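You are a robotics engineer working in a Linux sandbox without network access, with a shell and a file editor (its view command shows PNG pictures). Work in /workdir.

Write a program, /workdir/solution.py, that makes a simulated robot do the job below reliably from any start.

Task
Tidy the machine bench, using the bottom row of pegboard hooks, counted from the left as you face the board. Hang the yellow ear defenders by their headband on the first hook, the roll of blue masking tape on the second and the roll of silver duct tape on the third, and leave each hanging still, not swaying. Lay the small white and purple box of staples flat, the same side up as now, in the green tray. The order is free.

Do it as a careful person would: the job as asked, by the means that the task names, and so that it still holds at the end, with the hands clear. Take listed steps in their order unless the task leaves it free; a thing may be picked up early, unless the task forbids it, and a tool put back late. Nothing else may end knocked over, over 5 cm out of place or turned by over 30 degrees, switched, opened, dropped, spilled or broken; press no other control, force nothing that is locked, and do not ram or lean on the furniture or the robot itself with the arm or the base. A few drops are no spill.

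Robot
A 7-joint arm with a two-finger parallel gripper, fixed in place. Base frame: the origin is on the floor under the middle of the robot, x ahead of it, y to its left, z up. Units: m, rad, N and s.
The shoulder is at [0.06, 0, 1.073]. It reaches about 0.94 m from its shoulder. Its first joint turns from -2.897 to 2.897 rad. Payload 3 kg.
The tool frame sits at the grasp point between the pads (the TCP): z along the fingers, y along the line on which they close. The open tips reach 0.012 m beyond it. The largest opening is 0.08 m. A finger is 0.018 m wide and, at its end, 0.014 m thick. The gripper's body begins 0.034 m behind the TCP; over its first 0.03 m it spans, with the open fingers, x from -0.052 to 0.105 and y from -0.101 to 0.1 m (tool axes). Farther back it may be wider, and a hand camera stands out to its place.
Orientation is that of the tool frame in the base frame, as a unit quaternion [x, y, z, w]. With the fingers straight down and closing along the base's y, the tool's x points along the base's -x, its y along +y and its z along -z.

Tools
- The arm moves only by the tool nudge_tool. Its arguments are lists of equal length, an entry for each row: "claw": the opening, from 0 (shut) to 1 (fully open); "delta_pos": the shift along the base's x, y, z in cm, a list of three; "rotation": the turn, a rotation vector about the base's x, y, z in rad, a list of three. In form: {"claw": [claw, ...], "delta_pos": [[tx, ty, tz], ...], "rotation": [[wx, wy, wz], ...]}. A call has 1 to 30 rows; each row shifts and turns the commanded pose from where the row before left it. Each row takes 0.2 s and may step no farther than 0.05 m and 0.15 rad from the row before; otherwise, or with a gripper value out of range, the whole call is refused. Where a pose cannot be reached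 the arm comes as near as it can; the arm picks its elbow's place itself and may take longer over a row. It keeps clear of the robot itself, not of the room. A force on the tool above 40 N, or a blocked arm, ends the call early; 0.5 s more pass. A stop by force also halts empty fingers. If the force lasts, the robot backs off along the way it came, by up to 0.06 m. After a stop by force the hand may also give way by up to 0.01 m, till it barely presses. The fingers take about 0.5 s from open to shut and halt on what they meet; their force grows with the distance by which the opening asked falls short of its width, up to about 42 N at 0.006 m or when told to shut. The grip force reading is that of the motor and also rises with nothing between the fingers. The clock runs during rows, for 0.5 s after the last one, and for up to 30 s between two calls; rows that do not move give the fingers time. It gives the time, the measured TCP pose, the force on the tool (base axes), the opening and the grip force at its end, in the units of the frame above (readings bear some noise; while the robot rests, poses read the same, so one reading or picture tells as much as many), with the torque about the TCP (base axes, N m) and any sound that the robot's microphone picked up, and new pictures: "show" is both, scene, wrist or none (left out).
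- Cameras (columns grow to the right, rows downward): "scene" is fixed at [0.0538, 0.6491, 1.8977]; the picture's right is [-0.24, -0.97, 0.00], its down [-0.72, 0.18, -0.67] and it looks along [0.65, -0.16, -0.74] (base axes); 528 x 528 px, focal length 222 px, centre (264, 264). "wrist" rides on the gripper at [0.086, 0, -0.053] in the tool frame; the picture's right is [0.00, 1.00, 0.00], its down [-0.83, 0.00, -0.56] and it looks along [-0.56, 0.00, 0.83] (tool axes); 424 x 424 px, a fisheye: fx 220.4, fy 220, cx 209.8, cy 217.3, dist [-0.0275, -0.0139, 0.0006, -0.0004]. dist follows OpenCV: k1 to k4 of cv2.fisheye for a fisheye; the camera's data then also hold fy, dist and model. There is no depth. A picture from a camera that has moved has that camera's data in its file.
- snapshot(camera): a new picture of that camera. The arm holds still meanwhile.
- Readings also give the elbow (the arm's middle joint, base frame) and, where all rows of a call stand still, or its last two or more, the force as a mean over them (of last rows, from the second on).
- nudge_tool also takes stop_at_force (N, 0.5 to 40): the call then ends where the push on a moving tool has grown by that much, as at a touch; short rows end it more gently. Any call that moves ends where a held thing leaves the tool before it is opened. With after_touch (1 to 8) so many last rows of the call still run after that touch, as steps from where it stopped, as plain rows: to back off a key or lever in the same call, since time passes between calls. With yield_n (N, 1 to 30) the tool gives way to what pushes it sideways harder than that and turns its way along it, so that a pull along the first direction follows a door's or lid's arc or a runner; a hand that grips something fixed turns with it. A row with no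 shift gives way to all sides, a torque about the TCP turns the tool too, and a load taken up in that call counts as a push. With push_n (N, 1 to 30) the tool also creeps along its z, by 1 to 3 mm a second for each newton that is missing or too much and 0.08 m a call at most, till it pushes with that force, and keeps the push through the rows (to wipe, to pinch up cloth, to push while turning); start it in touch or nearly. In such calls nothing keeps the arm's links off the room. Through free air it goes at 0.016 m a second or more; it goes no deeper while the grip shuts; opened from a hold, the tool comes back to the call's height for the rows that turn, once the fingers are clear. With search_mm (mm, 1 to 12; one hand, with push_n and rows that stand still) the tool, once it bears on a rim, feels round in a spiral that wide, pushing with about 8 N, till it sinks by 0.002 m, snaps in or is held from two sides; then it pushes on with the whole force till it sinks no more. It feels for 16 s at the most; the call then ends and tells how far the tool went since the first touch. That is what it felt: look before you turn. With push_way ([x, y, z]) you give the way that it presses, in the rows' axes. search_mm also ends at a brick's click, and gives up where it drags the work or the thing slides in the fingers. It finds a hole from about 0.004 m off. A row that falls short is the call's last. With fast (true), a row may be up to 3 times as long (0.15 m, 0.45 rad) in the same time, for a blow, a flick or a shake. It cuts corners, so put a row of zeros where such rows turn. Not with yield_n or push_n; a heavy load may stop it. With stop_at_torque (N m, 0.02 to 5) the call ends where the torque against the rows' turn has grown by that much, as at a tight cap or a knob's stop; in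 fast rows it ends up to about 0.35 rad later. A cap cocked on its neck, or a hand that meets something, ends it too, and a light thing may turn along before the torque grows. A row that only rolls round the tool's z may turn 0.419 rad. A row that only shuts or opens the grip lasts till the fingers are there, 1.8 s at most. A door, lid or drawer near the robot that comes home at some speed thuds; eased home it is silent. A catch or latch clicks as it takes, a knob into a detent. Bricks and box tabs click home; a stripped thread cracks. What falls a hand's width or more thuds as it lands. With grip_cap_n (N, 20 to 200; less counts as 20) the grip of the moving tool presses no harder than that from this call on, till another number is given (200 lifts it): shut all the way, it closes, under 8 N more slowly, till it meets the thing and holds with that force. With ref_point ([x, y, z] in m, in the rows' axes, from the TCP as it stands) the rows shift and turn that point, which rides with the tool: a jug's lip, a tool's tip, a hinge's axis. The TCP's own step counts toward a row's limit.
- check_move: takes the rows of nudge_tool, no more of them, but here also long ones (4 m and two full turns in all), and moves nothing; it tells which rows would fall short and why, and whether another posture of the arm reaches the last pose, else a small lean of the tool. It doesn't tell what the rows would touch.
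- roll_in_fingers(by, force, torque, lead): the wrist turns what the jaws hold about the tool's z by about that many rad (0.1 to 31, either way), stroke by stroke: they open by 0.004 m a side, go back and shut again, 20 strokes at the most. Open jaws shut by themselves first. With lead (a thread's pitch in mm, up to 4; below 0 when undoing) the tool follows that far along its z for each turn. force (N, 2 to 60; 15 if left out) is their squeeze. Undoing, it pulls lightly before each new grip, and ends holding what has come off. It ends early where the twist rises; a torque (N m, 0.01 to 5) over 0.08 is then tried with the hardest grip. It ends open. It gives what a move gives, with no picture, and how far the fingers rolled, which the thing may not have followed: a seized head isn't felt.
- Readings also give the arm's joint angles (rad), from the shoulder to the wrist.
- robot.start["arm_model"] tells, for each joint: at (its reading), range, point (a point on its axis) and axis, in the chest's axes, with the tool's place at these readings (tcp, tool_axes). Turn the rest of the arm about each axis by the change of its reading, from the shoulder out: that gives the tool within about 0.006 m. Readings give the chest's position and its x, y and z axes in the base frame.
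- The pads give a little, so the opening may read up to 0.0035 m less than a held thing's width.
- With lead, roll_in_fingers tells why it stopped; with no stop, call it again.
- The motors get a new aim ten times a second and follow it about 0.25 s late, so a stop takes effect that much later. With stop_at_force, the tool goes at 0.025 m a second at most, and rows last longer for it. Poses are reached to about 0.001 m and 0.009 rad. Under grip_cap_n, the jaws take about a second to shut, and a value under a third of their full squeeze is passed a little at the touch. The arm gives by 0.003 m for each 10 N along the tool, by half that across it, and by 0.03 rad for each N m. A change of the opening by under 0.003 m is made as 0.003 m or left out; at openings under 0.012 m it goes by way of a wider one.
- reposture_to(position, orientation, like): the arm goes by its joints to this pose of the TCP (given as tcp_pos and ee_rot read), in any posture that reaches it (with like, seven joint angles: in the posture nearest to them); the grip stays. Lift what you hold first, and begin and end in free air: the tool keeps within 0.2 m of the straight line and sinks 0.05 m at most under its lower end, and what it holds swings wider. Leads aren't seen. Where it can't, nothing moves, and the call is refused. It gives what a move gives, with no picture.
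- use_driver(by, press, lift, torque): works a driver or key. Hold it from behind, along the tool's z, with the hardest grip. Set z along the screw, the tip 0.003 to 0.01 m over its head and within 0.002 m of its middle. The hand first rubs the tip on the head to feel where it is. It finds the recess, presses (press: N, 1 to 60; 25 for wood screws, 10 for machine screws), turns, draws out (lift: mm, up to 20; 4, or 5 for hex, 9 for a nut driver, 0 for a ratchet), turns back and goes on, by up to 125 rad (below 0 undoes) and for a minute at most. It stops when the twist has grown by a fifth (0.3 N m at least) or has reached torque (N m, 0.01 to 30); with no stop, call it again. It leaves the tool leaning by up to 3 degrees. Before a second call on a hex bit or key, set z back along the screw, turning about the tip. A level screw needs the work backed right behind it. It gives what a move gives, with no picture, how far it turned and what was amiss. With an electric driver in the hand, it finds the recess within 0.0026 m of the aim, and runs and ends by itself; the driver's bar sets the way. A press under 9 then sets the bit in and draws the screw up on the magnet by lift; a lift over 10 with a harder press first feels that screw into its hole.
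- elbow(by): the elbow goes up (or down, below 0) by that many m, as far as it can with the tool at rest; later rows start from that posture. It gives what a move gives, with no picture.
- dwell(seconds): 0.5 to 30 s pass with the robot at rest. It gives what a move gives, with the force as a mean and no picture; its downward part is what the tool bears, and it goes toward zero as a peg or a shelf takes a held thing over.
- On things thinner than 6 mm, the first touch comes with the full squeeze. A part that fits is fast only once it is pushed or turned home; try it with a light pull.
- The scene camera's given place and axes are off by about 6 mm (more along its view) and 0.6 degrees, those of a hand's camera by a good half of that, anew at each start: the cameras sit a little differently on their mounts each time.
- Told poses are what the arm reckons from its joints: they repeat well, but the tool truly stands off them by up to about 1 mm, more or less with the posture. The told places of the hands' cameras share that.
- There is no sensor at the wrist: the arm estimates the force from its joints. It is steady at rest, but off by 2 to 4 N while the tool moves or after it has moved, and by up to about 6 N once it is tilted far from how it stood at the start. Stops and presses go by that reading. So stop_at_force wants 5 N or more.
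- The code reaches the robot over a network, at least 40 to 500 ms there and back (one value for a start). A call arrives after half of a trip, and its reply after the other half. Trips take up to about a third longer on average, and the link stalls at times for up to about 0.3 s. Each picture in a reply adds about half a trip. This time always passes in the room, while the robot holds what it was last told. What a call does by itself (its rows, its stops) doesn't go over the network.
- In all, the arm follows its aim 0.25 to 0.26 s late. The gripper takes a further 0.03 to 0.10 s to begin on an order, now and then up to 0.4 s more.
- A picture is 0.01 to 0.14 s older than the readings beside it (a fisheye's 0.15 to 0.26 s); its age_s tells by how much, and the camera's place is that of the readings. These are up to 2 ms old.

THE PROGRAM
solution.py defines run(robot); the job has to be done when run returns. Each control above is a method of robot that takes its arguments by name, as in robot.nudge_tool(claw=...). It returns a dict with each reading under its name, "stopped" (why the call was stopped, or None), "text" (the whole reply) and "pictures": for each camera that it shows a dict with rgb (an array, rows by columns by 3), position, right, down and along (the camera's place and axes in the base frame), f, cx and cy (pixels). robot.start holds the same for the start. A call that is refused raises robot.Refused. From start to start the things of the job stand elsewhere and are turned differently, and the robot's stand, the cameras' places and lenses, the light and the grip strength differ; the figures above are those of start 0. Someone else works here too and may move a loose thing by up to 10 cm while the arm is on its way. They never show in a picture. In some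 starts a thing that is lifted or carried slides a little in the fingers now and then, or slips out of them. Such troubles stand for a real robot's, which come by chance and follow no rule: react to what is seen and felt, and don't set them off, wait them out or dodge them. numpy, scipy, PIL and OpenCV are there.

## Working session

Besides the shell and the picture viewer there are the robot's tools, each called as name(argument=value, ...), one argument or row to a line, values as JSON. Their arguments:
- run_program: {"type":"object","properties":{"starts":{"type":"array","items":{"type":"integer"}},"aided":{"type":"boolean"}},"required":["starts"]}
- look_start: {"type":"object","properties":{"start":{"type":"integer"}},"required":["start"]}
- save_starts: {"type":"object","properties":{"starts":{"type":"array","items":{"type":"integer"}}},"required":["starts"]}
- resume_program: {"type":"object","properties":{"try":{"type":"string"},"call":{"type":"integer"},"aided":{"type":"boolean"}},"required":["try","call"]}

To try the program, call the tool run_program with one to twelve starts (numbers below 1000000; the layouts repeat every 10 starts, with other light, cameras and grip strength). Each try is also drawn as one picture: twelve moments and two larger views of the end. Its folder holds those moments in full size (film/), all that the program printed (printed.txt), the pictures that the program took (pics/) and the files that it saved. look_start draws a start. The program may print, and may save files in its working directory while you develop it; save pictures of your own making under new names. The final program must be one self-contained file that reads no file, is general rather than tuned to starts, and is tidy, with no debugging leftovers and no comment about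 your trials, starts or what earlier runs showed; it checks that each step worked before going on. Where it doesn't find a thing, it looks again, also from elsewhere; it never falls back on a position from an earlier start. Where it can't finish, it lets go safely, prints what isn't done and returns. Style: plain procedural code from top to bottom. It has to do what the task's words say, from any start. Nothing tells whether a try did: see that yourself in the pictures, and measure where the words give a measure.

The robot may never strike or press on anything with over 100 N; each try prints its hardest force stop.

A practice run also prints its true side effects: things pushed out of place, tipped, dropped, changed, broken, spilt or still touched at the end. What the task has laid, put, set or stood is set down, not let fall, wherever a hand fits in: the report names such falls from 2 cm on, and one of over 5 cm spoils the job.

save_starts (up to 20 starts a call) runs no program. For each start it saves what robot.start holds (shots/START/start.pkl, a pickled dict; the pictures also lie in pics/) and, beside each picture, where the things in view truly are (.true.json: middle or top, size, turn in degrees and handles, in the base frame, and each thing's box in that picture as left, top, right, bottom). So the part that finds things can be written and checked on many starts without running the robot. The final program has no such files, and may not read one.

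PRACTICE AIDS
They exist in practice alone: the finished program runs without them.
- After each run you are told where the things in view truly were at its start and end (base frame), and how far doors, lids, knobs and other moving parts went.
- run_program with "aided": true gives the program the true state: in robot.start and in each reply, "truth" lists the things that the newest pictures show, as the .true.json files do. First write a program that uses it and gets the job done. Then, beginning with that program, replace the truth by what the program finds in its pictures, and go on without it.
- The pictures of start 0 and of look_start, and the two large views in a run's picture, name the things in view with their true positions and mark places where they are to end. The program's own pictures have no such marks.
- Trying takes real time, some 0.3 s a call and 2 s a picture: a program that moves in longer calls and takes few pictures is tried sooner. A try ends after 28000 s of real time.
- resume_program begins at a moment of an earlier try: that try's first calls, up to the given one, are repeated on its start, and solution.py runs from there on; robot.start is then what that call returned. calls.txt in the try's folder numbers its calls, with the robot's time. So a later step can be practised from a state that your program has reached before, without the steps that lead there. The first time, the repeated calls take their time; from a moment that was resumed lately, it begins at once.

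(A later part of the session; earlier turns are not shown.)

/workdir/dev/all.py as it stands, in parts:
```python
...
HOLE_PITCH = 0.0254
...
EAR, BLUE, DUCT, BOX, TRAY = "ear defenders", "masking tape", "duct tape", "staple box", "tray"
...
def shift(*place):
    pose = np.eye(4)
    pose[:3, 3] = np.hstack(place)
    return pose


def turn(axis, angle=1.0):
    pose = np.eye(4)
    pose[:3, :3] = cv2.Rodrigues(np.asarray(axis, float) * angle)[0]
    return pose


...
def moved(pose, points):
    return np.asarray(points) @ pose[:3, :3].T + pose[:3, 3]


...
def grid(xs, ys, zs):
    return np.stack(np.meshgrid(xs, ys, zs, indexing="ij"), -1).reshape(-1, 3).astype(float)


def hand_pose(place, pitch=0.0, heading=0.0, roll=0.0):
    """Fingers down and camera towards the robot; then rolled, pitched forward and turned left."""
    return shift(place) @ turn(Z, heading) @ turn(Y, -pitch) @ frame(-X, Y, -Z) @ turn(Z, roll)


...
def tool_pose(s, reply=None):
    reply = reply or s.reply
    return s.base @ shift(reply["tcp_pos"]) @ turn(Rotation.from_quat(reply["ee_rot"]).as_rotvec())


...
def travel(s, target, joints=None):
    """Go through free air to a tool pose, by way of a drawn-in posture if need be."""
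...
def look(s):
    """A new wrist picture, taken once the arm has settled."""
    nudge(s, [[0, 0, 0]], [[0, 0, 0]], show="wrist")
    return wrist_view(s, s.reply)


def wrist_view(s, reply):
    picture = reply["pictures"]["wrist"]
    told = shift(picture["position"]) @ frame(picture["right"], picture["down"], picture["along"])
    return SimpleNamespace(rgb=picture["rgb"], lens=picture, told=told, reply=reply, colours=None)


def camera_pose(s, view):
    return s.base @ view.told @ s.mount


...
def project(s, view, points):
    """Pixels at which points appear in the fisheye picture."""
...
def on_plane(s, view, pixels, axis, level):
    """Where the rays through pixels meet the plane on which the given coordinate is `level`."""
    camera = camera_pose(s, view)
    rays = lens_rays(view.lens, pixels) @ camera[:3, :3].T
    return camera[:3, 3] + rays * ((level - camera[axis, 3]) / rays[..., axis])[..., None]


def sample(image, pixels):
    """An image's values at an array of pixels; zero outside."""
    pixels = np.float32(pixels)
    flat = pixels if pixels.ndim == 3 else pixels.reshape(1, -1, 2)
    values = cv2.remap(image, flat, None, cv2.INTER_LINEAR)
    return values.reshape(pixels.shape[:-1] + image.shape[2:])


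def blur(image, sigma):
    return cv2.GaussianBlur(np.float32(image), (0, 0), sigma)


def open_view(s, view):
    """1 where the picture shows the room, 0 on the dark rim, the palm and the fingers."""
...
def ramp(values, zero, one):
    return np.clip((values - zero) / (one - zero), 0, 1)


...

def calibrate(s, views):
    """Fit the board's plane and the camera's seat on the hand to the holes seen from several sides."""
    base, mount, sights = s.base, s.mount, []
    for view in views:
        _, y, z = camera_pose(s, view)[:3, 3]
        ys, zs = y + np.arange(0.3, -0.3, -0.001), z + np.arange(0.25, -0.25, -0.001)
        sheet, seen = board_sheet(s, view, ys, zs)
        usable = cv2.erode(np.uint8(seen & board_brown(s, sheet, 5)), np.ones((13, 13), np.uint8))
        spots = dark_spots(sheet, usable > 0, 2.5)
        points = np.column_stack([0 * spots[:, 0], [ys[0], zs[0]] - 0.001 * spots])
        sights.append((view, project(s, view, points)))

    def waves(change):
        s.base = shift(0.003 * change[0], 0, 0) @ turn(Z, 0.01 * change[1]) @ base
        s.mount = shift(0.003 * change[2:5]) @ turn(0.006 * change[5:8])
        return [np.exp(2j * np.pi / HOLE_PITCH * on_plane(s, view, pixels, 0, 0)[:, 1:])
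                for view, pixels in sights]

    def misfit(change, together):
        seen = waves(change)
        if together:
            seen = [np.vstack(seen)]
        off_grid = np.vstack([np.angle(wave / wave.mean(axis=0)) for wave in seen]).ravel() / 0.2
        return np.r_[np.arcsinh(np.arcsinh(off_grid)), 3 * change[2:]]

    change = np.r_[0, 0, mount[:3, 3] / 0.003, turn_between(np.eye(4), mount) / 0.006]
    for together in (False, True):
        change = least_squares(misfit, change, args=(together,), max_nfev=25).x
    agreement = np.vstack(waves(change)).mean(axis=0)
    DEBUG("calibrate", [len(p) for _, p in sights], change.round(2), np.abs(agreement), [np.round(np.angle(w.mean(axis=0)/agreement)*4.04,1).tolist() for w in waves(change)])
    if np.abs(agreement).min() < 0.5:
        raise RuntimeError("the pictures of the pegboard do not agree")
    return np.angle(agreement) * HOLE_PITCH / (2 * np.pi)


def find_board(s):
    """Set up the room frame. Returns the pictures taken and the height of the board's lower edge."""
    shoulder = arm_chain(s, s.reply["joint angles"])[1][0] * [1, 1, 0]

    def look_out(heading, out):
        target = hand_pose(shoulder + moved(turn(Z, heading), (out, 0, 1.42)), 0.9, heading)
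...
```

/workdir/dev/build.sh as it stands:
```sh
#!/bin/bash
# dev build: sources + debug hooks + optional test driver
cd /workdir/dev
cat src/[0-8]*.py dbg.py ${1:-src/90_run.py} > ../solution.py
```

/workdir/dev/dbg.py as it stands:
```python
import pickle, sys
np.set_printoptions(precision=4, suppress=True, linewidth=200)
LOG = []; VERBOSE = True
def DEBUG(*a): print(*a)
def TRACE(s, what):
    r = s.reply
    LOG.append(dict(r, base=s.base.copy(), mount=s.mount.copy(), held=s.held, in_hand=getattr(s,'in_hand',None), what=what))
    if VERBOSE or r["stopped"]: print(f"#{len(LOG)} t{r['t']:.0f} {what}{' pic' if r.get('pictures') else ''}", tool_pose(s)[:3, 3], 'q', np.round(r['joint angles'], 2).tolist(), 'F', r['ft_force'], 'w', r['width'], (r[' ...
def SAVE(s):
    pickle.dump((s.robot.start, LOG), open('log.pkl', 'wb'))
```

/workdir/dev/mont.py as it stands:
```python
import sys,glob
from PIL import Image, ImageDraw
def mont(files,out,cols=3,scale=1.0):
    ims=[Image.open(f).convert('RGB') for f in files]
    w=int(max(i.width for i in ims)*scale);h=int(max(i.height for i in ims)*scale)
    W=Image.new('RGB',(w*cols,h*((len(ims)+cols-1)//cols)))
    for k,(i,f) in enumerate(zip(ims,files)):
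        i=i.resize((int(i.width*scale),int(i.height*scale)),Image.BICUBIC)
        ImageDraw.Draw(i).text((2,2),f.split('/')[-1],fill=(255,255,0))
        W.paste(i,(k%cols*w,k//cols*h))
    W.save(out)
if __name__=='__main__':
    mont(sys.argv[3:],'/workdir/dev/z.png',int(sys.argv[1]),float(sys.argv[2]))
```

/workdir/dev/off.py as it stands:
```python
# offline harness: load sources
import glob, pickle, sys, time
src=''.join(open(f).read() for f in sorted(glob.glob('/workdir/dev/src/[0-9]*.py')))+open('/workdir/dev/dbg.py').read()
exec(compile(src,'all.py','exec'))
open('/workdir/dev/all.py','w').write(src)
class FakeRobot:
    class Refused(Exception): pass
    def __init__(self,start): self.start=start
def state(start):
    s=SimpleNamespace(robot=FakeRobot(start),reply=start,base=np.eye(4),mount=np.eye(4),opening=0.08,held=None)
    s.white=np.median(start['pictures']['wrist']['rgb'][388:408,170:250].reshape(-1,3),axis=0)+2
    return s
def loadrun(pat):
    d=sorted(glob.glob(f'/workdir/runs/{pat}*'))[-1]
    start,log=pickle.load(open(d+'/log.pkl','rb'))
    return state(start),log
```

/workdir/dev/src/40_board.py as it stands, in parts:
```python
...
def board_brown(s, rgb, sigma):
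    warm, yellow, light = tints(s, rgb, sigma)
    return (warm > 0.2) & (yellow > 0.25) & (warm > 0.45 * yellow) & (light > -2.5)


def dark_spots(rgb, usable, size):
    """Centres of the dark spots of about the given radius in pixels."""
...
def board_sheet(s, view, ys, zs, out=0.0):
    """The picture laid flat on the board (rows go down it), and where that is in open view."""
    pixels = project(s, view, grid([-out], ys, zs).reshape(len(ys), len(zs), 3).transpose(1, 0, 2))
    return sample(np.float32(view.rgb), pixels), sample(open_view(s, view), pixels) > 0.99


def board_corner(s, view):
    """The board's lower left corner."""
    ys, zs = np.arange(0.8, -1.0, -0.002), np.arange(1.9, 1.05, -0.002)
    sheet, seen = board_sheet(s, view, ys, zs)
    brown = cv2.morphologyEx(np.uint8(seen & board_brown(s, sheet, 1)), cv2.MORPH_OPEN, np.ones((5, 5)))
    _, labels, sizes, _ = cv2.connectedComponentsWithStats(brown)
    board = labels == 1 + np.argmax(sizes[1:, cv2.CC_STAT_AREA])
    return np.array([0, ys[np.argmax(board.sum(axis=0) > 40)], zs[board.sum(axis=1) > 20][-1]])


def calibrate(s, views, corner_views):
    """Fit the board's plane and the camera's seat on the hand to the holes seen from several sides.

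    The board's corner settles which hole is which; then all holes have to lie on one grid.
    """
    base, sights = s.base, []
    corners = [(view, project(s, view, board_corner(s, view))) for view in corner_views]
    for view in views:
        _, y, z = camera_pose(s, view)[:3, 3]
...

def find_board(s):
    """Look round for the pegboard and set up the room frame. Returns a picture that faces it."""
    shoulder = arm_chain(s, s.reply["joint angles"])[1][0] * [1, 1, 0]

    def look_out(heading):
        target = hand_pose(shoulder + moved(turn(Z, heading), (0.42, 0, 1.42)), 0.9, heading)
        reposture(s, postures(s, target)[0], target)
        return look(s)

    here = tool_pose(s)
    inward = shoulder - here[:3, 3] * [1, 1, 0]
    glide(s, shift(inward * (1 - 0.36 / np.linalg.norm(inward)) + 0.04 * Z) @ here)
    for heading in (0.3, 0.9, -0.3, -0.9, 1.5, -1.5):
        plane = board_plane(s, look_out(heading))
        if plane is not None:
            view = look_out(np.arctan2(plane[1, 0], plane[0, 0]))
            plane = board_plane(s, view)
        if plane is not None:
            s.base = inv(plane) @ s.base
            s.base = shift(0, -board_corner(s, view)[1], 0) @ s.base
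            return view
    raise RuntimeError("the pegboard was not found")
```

```bash
cd /workdir/dev; cat > t7.py <<'EOF'
from off import *
rows=[]
for r in ('011_start1','011_start4','011_start6'):
    s,log=loadrun(r)
    L=[l for l in log if l.get('pictures')]
    L=L[-8:-3]
    s.base=L[-1]['base']
    views=[wrist_view(s,l) for l in L]
    print([board_corner(s,v) for v in views[:3]])
    ys,zs=np.arange(0.05,-0.45,-0.0013),np.arange(1.56,1.15,-0.0013)
    rows.append(np.hstack([np.uint8(np.clip(board_sheet(s,v,ys,zs)[0]*1.3,0,255)) for v in views[:3]]))
cv2.imwrite('z.png',np.vstack(rows)[...,::-1])
EOF
python3 t7.py
```

```text
[array([ 0.   , -0.   ,  1.198]), array([ 0. , -0. ,  1.2]), array([ 0.   , -0.008,  1.226])]
[array([ 0. , -0. ,  1.2]), array([0.   , 0.002, 1.2  ]), array([ 0.   , -0.004,  1.226])]
[array([ 0.   , -0.   ,  1.208]), array([ 0.   , -0.   ,  1.208]), array([0.   , 0.002, 1.222])]
```

View /workdir/dev/z.png

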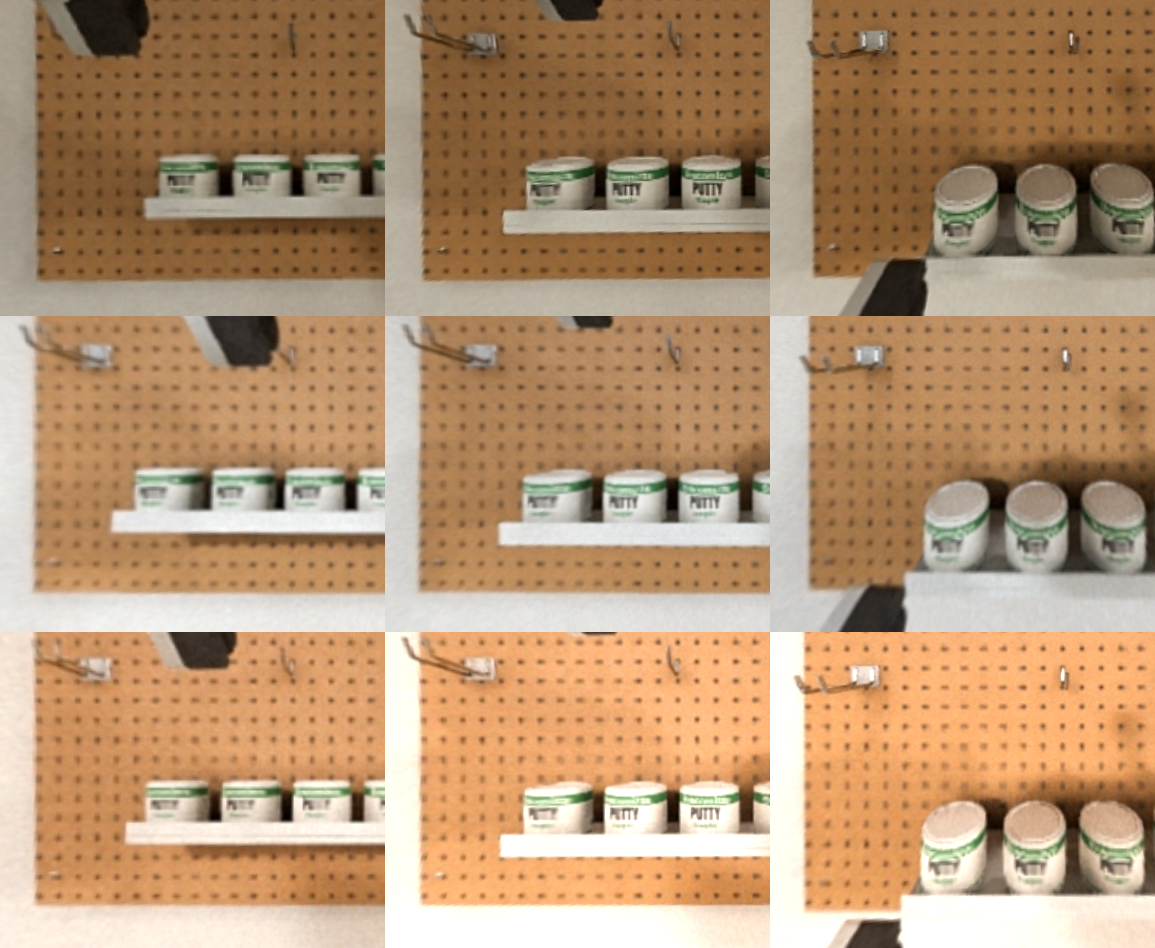

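```bash
cd /workdir/dev; python3 - <<'EOF'
p='src/40_board.py'
t=open(p).read()
a=t.index('def board_corner(');b=t.index('def calibrate(')
t=t[:a]+'''def board_edge(s, view):
    """The y of the board's left edge."""
    ys = np.arange(0.8, -1.0, -0.002)
    sheet, seen = board_sheet(s, view, ys, np.arange(1.7, 1.2, -0.002))
    brown = cv2.morphologyEx(np.uint8(seen & board_brown(s, sheet, 1)), cv2.MORPH_OPEN, np.ones((5, 5)))
    _, labels, sizes, _ = cv2.connectedComponentsWithStats(brown)
    board = labels == 1 + np.argmax(sizes[1:, cv2.CC_STAT_AREA])
    return ys[np.argmax(board.sum(axis=0) > 40)]


def steel(s, view):
    """How much each pixel looks like bare steel in front of the brown board."""
    blue = np.log(blur(view.rgb[..., 2], 0.6) + 2)
    grey = blue - np.log(blur(view.rgb[..., 0], 0.6) + 2)
    seen = open_view(s, view)
    board = (seen > 0) & board_brown(s, view.rgb, 1)
    lead = [layer - blur(layer * board, 8) / (blur(board, 8) + 1e-6) for layer in (grey, blue)]
    return np.float32(ramp(lead[0], 0.05, 0.6) * ramp(lead[1], -0.35, 0.25) * seen)


def hook_row(s, view):
    """Points on the strip of board between the shelf and the upper hooks, and the steel seen there."""
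    points = grid([-0.002], np.arange(-0.03, -0.7, -0.001), np.arange(1.45, 1.57, 0.001)).reshape(-1, 120, 3)
    return points, sample(steel(s, view), project(s, view, points))


def hook_plate(s, view):
    """The pixel at which the first hook's broad plate appears."""
    points, metal = hook_row(s, view)
    return project(s, view, points.reshape(-1, 3)[np.argmax(blur(metal, 8))])


'''+t[b:]
a=t.index('def calibrate(');b=t.index('def find_board(')
t=t[:a]+'''def calibrate(s, views):
    """Fit the board's plane and the camera's seat on the hand to the holes seen from several sides.

    The hook's plate in the first two pictures settles which hole is which; then all holes have to lie
    on one grid. Tells whether they do.
    """
    base, sights = s.base, []
    plates = [(view, hook_plate(s, view)) for view in views[:2]]
    for view in views:
        _, y, z = camera_pose(s, view)[:3, 3]
        ys, zs = y + np.arange(0.3, -0.3, -0.001), z + np.arange(0.25, -0.25, -0.001)
        sheet, seen = board_sheet(s, view, ys, zs)
        usable = cv2.erode(np.uint8(seen & board_brown(s, sheet, 5)), np.ones((13, 13), np.uint8))
        spots = dark_spots(sheet, usable > 0, 2.5)
        points = np.column_stack([0 * spots[:, 0], [ys[0], zs[0]] - 0.001 * spots])
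        sights.append((view, project(s, view, points)))

    def waves(change):
        s.base = shift(0.003 * change[0], 0, 0) @ turn(Z, 0.01 * change[1]) @ base
        s.mount = shift(0.003 * change[2:5]) @ turn(0.006 * change[5:8])
        return [np.exp(2j * np.pi / HOLE_PITCH * on_plane(s, view, pixels, 0, 0)[:, 1:])
                for view, pixels in sights]

    def plate_gap():
        return np.subtract(*[on_plane(s, view, pixel, 0, -0.002) for view, pixel in plates])

    def misfit(change, one_grid):
        seen = [np.vstack(waves(change))] if one_grid else waves(change)
        off_grid = np.vstack([np.angle(wave / wave.mean(axis=0)) for wave in seen]).ravel() / 0.2
        return np.r_[np.arcsinh(np.arcsinh(off_grid)), plate_gap() * (0 if one_grid else 3000), 3 * change[2:]]

    change = np.zeros(8)
    for one_grid in (False, True):
        change = least_squares(misfit, change, args=(one_grid,), max_nfev=25).x
        DEBUG("calibrate", change.round(2), [np.round(np.angle(w.mean(axis=0)/np.vstack(waves(change)).mean(axis=0))*4.04,1).tolist() for w in waves(change)], plate_gap().round(4))
    return np.abs(np.vstack(waves(change)).mean(axis=0)).min() > 0.6 and np.abs(plate_gap()).max() < 0.008


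def measure_hooks(s, views):
    """The first three hooks of the bottom row: y, the height of the bar's top and the tip's reach."""
    rows = [hook_row(s, view) for view in views]
    points = rows[0][0]
    shanks = cv2.GaussianBlur(np.mean([metal for _, metal in rows], axis=0), (0, 0), sigmaX=5, sigmaY=1.5)
    peaks = []
    for _ in range(3):
        column, row = np.unravel_index(np.argmax(shanks), shanks.shape)
        near = np.s_[max(0, column - 30):column + 31, max(0, row - 20):row + 21]
        weight = np.maximum(shanks[near] - 0.5 * shanks[column, row], 0)[..., None]
        peaks.append(((points[near] * weight).sum(axis=(0, 1)) / weight.sum(), shanks[column, row]))
        shanks[max(0, column - 80):column + 81] = 0
    DEBUG("shanks", peaks, shanks.max())
    height = np.median([place[2] for place, _ in peaks])
    if any(strength < 0.1 or abs(place[2] - height) > 0.008 for place, strength in peaks):
        return None
    hooks, reaches = [], np.arange(0.035, 0.12, 0.001)
    for y, prongs in zip(sorted((place[1] for place, _ in peaks), reverse=True), ([-0.011, 0.011], [0], [0])):
        tip = np.array([(0.0045 - 0.45 * up, y + side, height + up) for up in np.linspace(-0.004, 0.009, 8)
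                        for side in prongs])
        tips = tip - reaches[:, None, None] * X
        seen = np.mean([sample(steel(s, view), project(s, view, tips)) for view in views], axis=(0, 2))
        DEBUG("tip", seen[::2].round(2))
        hooks.append(SimpleNamespace(y=y, top=height - 0.006, reach=reaches[np.argmax(seen)]))
    return hooks


'''+t[b:]
t=t.replace("-board_corner(s, view)[1]","-board_edge(s, view)")
open(p,'w').write(t)
EOF
cat > t7.py <<'EOF'
from off import *
rows=[]
for r in ('011_start1','011_start4','011_start6'):
    s,log=loadrun(r)
    L=[l for l in log if l.get('pictures')]
    L=L[-8:-3]
    s.base=L[-1]['base']
    views=[wrist_view(s,l) for l in L]
    t0=time.time()
    print(calibrate(s,views[1:]+views[:1]), time.time()-t0)
    print(measure_hooks(s,views[1:]), time.time()-t0)
    print([moved(s.base,t['top']) for t in s.robot.start['truth'] if 'hook' in t['name']])
    rows.append(np.hstack([np.uint8(steel(s,v)*255) for v in views[1:]]))
cv2.imwrite('z.png',np.vstack(rows))
EOF
python3 t7.py
```

```text
Traceback (most recent call last):
  File "/workdir/dev/t7.py", line 10, in <module>
    print(calibrate(s,views[1:]+views[:1]), time.time()-t0)
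          ~~~~~~~~~^^^^^^^^^^^^^^^^^^^^^^^
  File "all.py", line 442, in calibrate
    plates = [(view, hook_plate(s, view)) for view in views[:2]]
                     ~~~~~~~~~~^^^^^^^^^
  File "all.py", line 431, in hook_plate
    points, metal = hook_row(s, view)
                    ~~~~~~~~^^^^^^^^^
  File "all.py", line 425, in hook_row
    points = grid([-0.002], np.arange(-0.03, -0.7, -0.001), np.arange(1.45, 1.57, 0.001)).reshape(-1, 120, 3)
ValueError: cannot reshape array of size 243210 into shape (120,3)
```

View /workdir/dev/z.png

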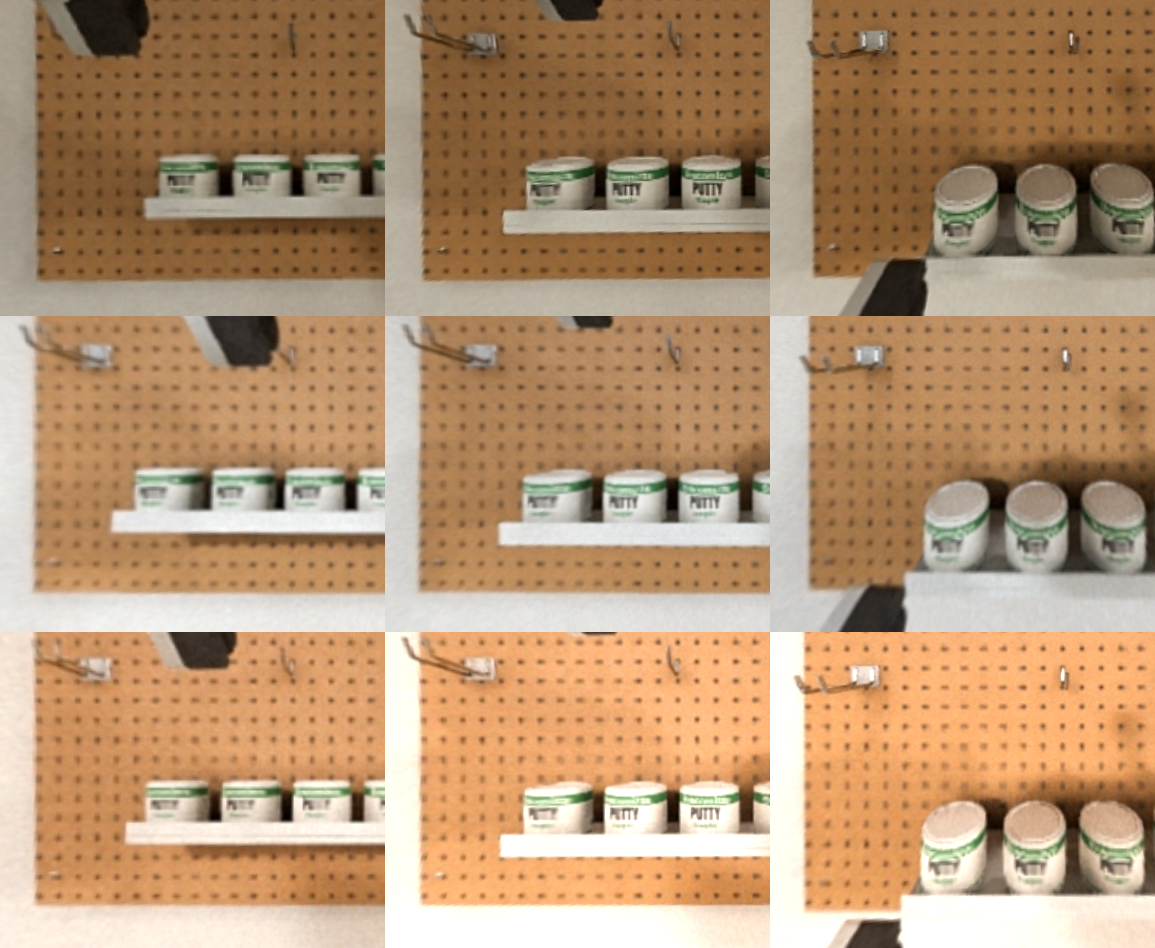

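```bash
cd /workdir/dev; python3 - <<'EOF'
p='src/40_board.py'
t=open(p).read()
t=t.replace("grid([-0.002], np.arange(-0.03, -0.7, -0.001), np.arange(1.45, 1.57, 0.001)).reshape(-1, 120, 3)","0.001 * grid([-2], range(-30, -700, -1), range(1450, 1570)).reshape(670, 120, 3)")
open(p,'w').write(t)
EOF
python3 t7.py
```

```text
calibrate [ 0.18 -0.21 -1.11  0.42 -0.1  -0.4   0.12  1.12] [[2.2, 0.8], [-1.2, -0.4], [-2.4, -0.6], [-0.6, -0.5], [1.6, 0.7]] [ 0.     -0.0003 -0.    ]
calibrate [ 0.99 -0.13 -1.76  0.51 -1.04 -0.31  0.26  1.14] [[0.3, -0.0], [0.1, 0.1], [-0.1, -0.0], [-0.0, -0.1], [-0.2, 0.0]] [ 0.     -0.0031 -0.0012]
True 1.1374335289001465
shanks [(array([-0.002 , -0.0825,  1.5094]), np.float32(0.98252976)), (array([-0.002 , -0.5673,  1.5092]), np.float32(0.64940643)), (array([-0.002 , -0.3366,  1.5091]), np.float32(0.63238555))] 0.040149324
tip [0.37 0.36 0.36 0.38 0.38 0.38 0.35 0.33 0.34 0.36 0.39 0.42 0.44 0.45 0.43 0.4  0.39 0.39 0.4  0.4  0.41 0.43 0.45 0.49 0.55 0.71 0.74 0.69 0.63 0.62 0.63 0.63 0.64 0.64 0.65 0.67 0.71 0.74 0.75
 0.75 0.75 0.75 0.74]
tip [0.08 0.07 0.06 0.05 0.06 0.07 0.08 0.09 0.1  0.11 0.12 0.12 0.15 0.21 0.21 0.15 0.12 0.11 0.1  0.08 0.07 0.05 0.04 0.03 0.02 0.01 0.01 0.   0.   0.   0.   0.   0.   0.   0.   0.   0.   0.   0.
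 0.   0.   0.   0.  ]
tip [0.   0.   0.   0.   0.   0.   0.   0.   0.   0.   0.   0.01 0.01 0.   0.   0.   0.01 0.01 0.01 0.01 0.03 0.06 0.1  0.13 0.14 0.1  0.04 0.01 0.02 0.07 0.11 0.12 0.12 0.12 0.13 0.13 0.15 0.19 0.22
 0.21 0.12 0.04 0.01]
[namespace(y=np.float64(-0.08254110900028254), top=np.float64(1.5032237238791804), reach=np.float64(0.11100000000000007)), namespace(y=np.float64(-0.33663726465104715), top=np.float64(1.5032237238791804), reach=np.float64(0.06200000000000003)), namespace(y=np.float64(-0.567269332647434), top=np.float64(1.5032237238791804), reach=np.float64(0.11200000000000007))] 2.203890085220337
[array([-0.0511, -0.0827,  1.503 ]), array([-0.0352, -0.3367,  1.502 ]), array([-0.0513, -0.5647,  1.503 ])]
calibrate [-0.45  0.36  0.35 -0.46 -0.12 -0.58 -0.61 -0.68] [[1.2, -0.0], [-0.8, 0.2], [-1.6, 0.0], [0.1, 0.1], [0.9, -0.3]] [ 0.     -0.0006  0.0003]
calibrate [ 0.4   0.38  0.05 -0.22 -1.   -0.64 -0.62 -0.68] [[0.1, 0.0], [-0.0, 0.1], [0.0, -0.1], [0.0, -0.1], [-0.1, -0.0]] [ 0.     -0.0023  0.0005]
True 1.0233845710754395
shanks [(array([-0.002 , -0.0771,  1.5099]), np.float32(0.9724483)), (array([-0.002 , -0.5615,  1.5097]), np.float32(0.6227134)), (array([-0.002 , -0.3313,  1.5096]), np.float32(0.61935633))] 0.008943301
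tip [0.35 0.36 0.38 0.39 0.38 0.35 0.33 0.32 0.34 0.36 0.38 0.4  0.41 0.42 0.42 0.41 0.4  0.4  0.41 0.41 0.43 0.44 0.45 0.48 0.57 0.65 0.69 0.66 0.61 0.6  0.61 0.61 0.62 0.63 0.65 0.7  0.73 0.74 0.74
 0.74 0.73 0.71 0.68]
tip [0.2  0.18 0.17 0.16 0.15 0.14 0.13 0.12 0.12 0.12 0.12 0.13 0.15 0.15 0.13 0.1  0.08 0.07 0.06 0.05 0.04 0.03 0.02 0.02 0.01 0.01 0.   0.   0.   0.   0.   0.   0.   0.   0.   0.   0.   0.   0.
 0.   0.   0.   0.  ]
tip [0.   0.   0.   0.   0.   0.   0.   0.   0.   0.   0.   0.   0.   0.   0.   0.   0.   0.   0.   0.01 0.03 0.06 0.08 0.08 0.08 0.04 0.01 0.   0.   0.02 0.06 0.09 0.1  0.11 0.11 0.11 0.12 0.14 0.16
 0.17 0.16 0.11 0.04]
[namespace(y=np.float64(-0.0771422282195874), top=np.float64(1.5037373235653224), reach=np.float64(0.11100000000000007)), namespace(y=np.float64(-0.33134379307983064), top=np.float64(1.5037373235653224), reach=np.float64(0.035)), namespace(y=np.float64(-0.5615419618997148), top=np.float64(1.5037373235653224), reach=np.float64(0.11300000000000007))] 2.0819976329803467
[array([-0.0507, -0.077 ,  1.503 ]), array([-0.0345, -0.331 ,  1.502 ]), array([-0.0503, -0.559 ,  1.503 ])]
calibrate [-0.25  0.09  0.39 -1.56 -0.11 -0.13 -0.21  0.1 ] [[1.0, 0.5], [-0.2, 0.4], [-1.7, -0.3], [0.0, -0.9], [0.7, 0.3]] [-0.     -0.0013  0.0006]
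calibrate [ 0.52  0.18  0.07 -1.53 -1.01 -0.26 -0.12  0.1 ] [[0.2, -0.0], [0.3, 0.5], [-0.3, -0.1], [-0.2, -0.7], [-0.1, 0.2]] [ 0.     -0.0023  0.0001]
True 0.9247596263885498
shanks [(array([-0.002 , -0.0762,  1.5104]), np.float32(0.9633054)), (array([-0.002 , -0.33  ,  1.5101]), np.float32(0.57976437)), (array([-0.002 , -0.5605,  1.5102]), np.float32(0.53035754))] 0.013895557
tip [0.34 0.37 0.39 0.39 0.38 0.35 0.33 0.33 0.35 0.37 0.37 0.37 0.37 0.38 0.4  0.39 0.38 0.38 0.37 0.37 0.39 0.4  0.39 0.37 0.44 0.6  0.67 0.62 0.57 0.58 0.59 0.61 0.62 0.63 0.65 0.69 0.72 0.74 0.75
 0.74 0.73 0.71 0.68]
tip [0.12 0.1  0.09 0.07 0.06 0.05 0.04 0.04 0.03 0.03 0.02 0.03 0.05 0.07 0.07 0.03 0.03 0.02 0.02 0.02 0.02 0.02 0.01 0.01 0.01 0.   0.   0.   0.   0.   0.   0.   0.   0.   0.   0.   0.   0.   0.
 0.   0.   0.   0.  ]
tip [0.   0.   0.   0.   0.   0.   0.   0.   0.   0.   0.   0.   0.   0.   0.   0.   0.01 0.01 0.02 0.02 0.04 0.07 0.08 0.09 0.1  0.07 0.03 0.01 0.   0.03 0.08 0.11 0.12 0.12 0.13 0.13 0.14 0.16 0.19
 0.2  0.17 0.09 0.03]
[namespace(y=np.float64(-0.07619897918725854), top=np.float64(1.5042326091363114), reach=np.float64(0.11100000000000007)), namespace(y=np.float64(-0.3300039659050157), top=np.float64(1.5042326091363114), reach=np.float64(0.035)), namespace(y=np.float64(-0.5604666414822322), top=np.float64(1.5042326091363114), reach=np.float64(0.11300000000000007))] 1.7484211921691895
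[array([-0.0517, -0.0749,  1.503 ]), array([-0.035 , -0.3287,  1.502 ]), array([-0.0516, -0.5579,  1.503 ])]
```

```bash
cd /workdir/dev; python3 mont.py 3 1.1 $(for r in 1 4 6; do ls ../runs/011_start$r/pics/*wrist.png | tail -3; done)
```

```text
(no output)
```

View /workdir/dev/z.png

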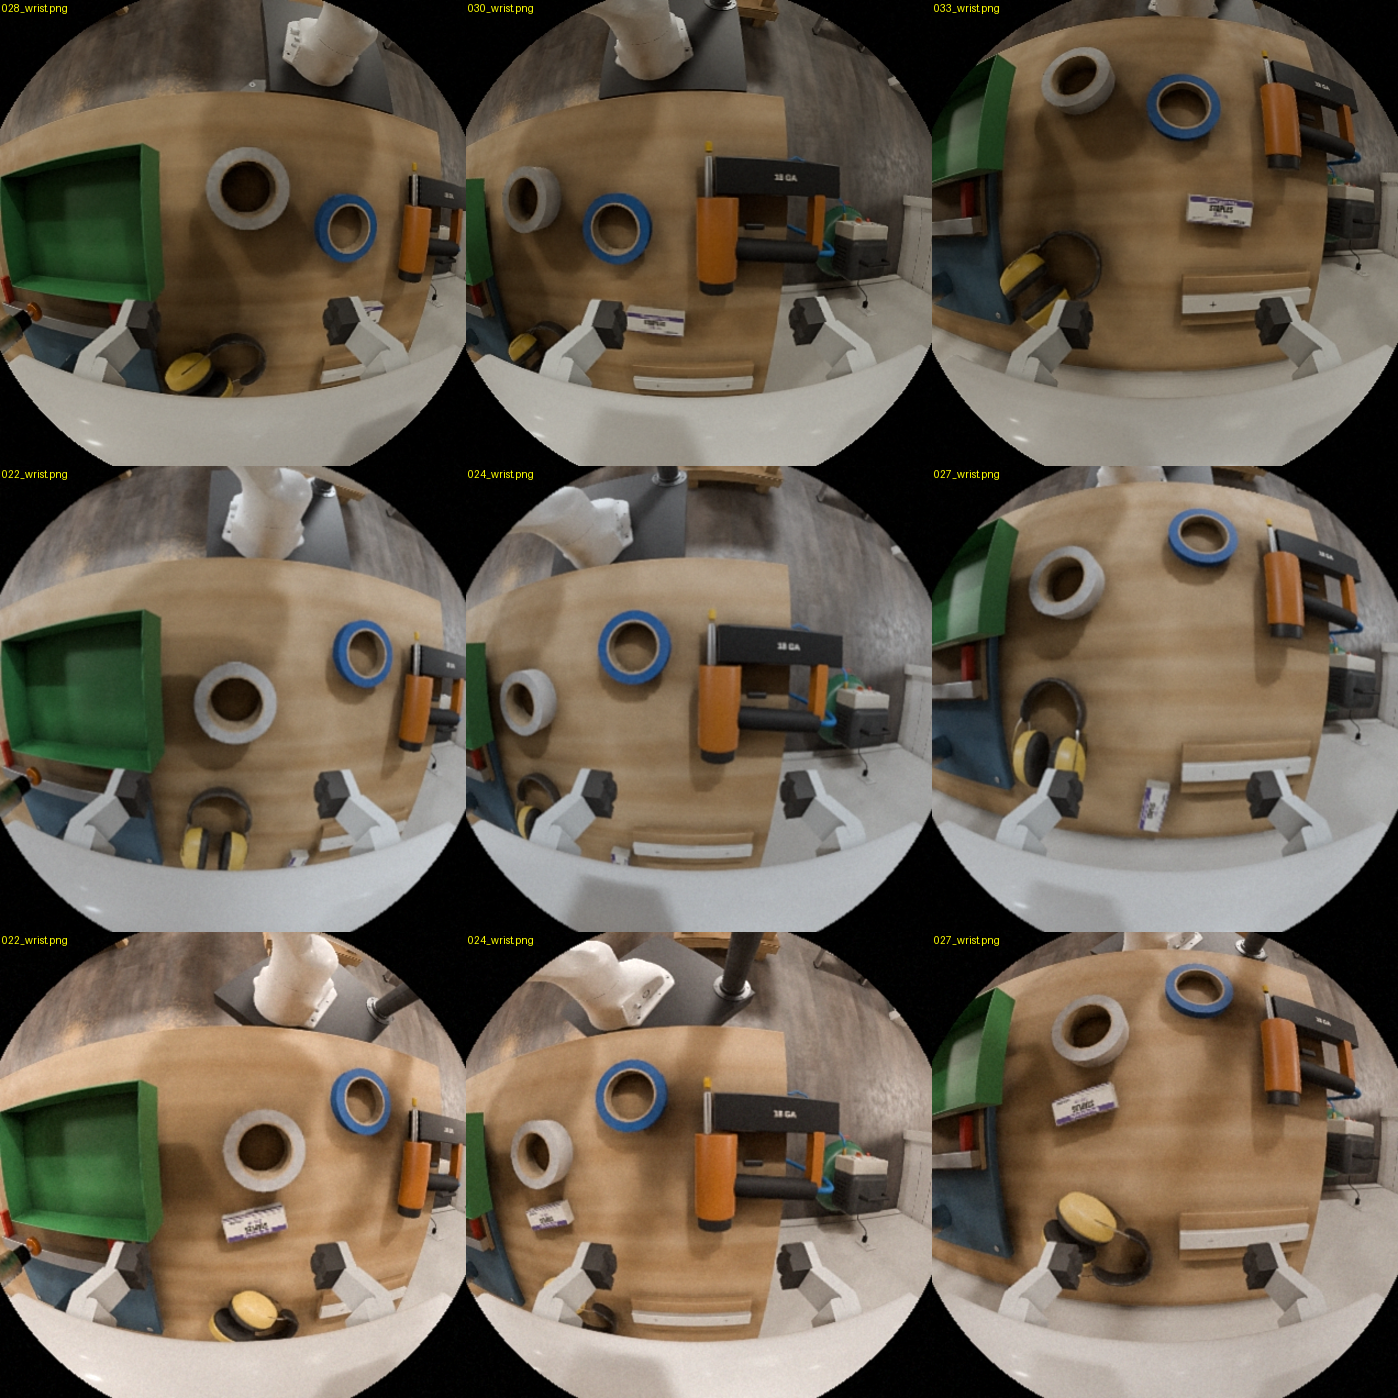

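```bash
cd /workdir/dev; python3 - <<'EOF'
p='src/40_board.py'
t=open(p).read()
a=t.index('def measure_hooks(');b=t.index('def find_board(')
t=t[:a]+'''def hook_roots(s, views, hole):
    """Where the tops of the first three hooks' bars leave the board, from the left; None if not seen."""
    rows = [hook_row(s, view) for view in views]
    points, shanks = rows[0][0], np.mean([metal for _, metal in rows], axis=0)
    shanks = cv2.GaussianBlur(shanks, (0, 0), sigmaX=5, sigmaY=1.5)
    found = []
    for _ in range(3):
        column, row = np.unravel_index(np.argmax(shanks), shanks.shape)
        if shanks[column, row] < 0.15:
            return None
        near = np.s_[max(0, column - 30):column + 31, max(0, row - 20):row + 21]
        weight = np.maximum(shanks[near] - 0.5 * shanks[column, row], 0)[..., None]
        found.append((points[near] * weight).sum(axis=(0, 1)) / weight.sum())
        shanks[max(0, column - 80):column + 81] = 0
    DEBUG("shanks", np.array(found)[:, 1:].ravel(), shanks.max())
    _, ys, zs = np.array(found).T
    ys = hole[0] + HOLE_PITCH * np.round((np.sort(ys)[::-1] - hole[0]) / HOLE_PITCH)
    return [np.array([0, y, zs.mean() - 0.007]) for y in ys] if np.ptp(zs) < 0.008 else None


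'''+t[b:]
t=t.replace('''    on one grid. Tells whether they do.''','''    on one grid. Returns the y and z of a hole, or None if the pictures do not agree.''')
t=t.replace('''    return np.abs(np.vstack(waves(change)).mean(axis=0)).min() > 0.6 and np.abs(plate_gap()).max() < 0.008
''','''    agreement = np.vstack(waves(change)).mean(axis=0)
    if np.abs(agreement).min() < 0.6 or np.abs(plate_gap()).max() > 0.008:
        return None
    return np.angle(agreement) * HOLE_PITCH / (2 * np.pi)
''')
t+='''def find_hooks(s):
    """Find the pegboard, calibrate the wrist camera on it and measure the hooks."""
    facing = find_board(s)
    for left, out in ((0, 0), (0.05, 0.04), (-0.05, 0.02)):
        views = []
        for x, y, pitch, heading, roll in ((-0.30, -0.38, 1.0, 0, 0), (-0.27, -0.30, 1.65, 0, np.pi),
                                           (-0.20, -0.22, 1.65, 0.35, np.pi), (-0.20, -0.47, 1.65, -0.3, np.pi)):
            travel(s, hand_pose((x - out, y + left, 1.47), pitch, heading, roll))
            views.append(look(s))
        hole = calibrate(s, views + [facing])
        roots = None if hole is None else hook_roots(s, views, hole)
        if roots:
            back = shift(0, -0.075 - roots[0][1], 0)
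            s.base = back @ s.base
            return {name: moved(back, root) for name, root in zip((EAR, BLUE, DUCT), roots)}
    raise RuntimeError("the hooks were not found")


'''
open(p,'w').write(t)
EOF
cat > drv1.py <<'EOF'
def run(robot):
    global VERBOSE
    VERBOSE=False
    s = SimpleNamespace(robot=robot, reply=robot.start, base=np.eye(4), mount=np.eye(4), opening=0.08, held=None)
    s.white = np.median(robot.start['pictures']['wrist']['rgb'][388:408, 170:250].reshape(-1, 3), axis=0) + 2
    try:
        hooks=find_hooks(s)
        print(np.array([moved(s.base,t['top']) for t in robot.start['truth'] if 'hook' in t['name']]).ravel(), np.array(list(hooks.values())).ravel())
        for p in ((-0.46,-0.56),(-0.46,-0.30),(-0.26,-0.27),(-0.26,-0.53)):
            travel(s, hand_pose((*p,1.17),-0.28)); look(s)
    finally:
        SAVE(s)
EOF
cat >> dbg.py <<'EOF'
_out = open('debug.txt', 'w') if __name__ != 'off' else sys.stdout
def DEBUG(*a): print(*a, file=_out, flush=True)
def TRACE(s, what):
    r = s.reply
    LOG.append(dict(r, base=s.base.copy(), mount=s.mount.copy(), held=s.held, in_hand=getattr(s,'in_hand',None), what=what))
    DEBUG(f"#{len(LOG)} t{r['t']:.0f} {what}{' pic' if r.get('pictures') else ''}", tool_pose(s)[:3, 3], 'q', np.round(r['joint angles'], 2).tolist(), 'F', r['ft_force'], 'w', r['width'], (r['stopped'] or '')[:90])
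EOF
python3 - <<'EOF'
t=open('/workdir/dev/dbg.py').read()
a=t.index('def DEBUG');b=t.index('def SAVE')
open('/workdir/dev/dbg.py','w').write(t[:a]+t[b:])
EOF
./build.sh drv1.py
```

```text
(no output)
```

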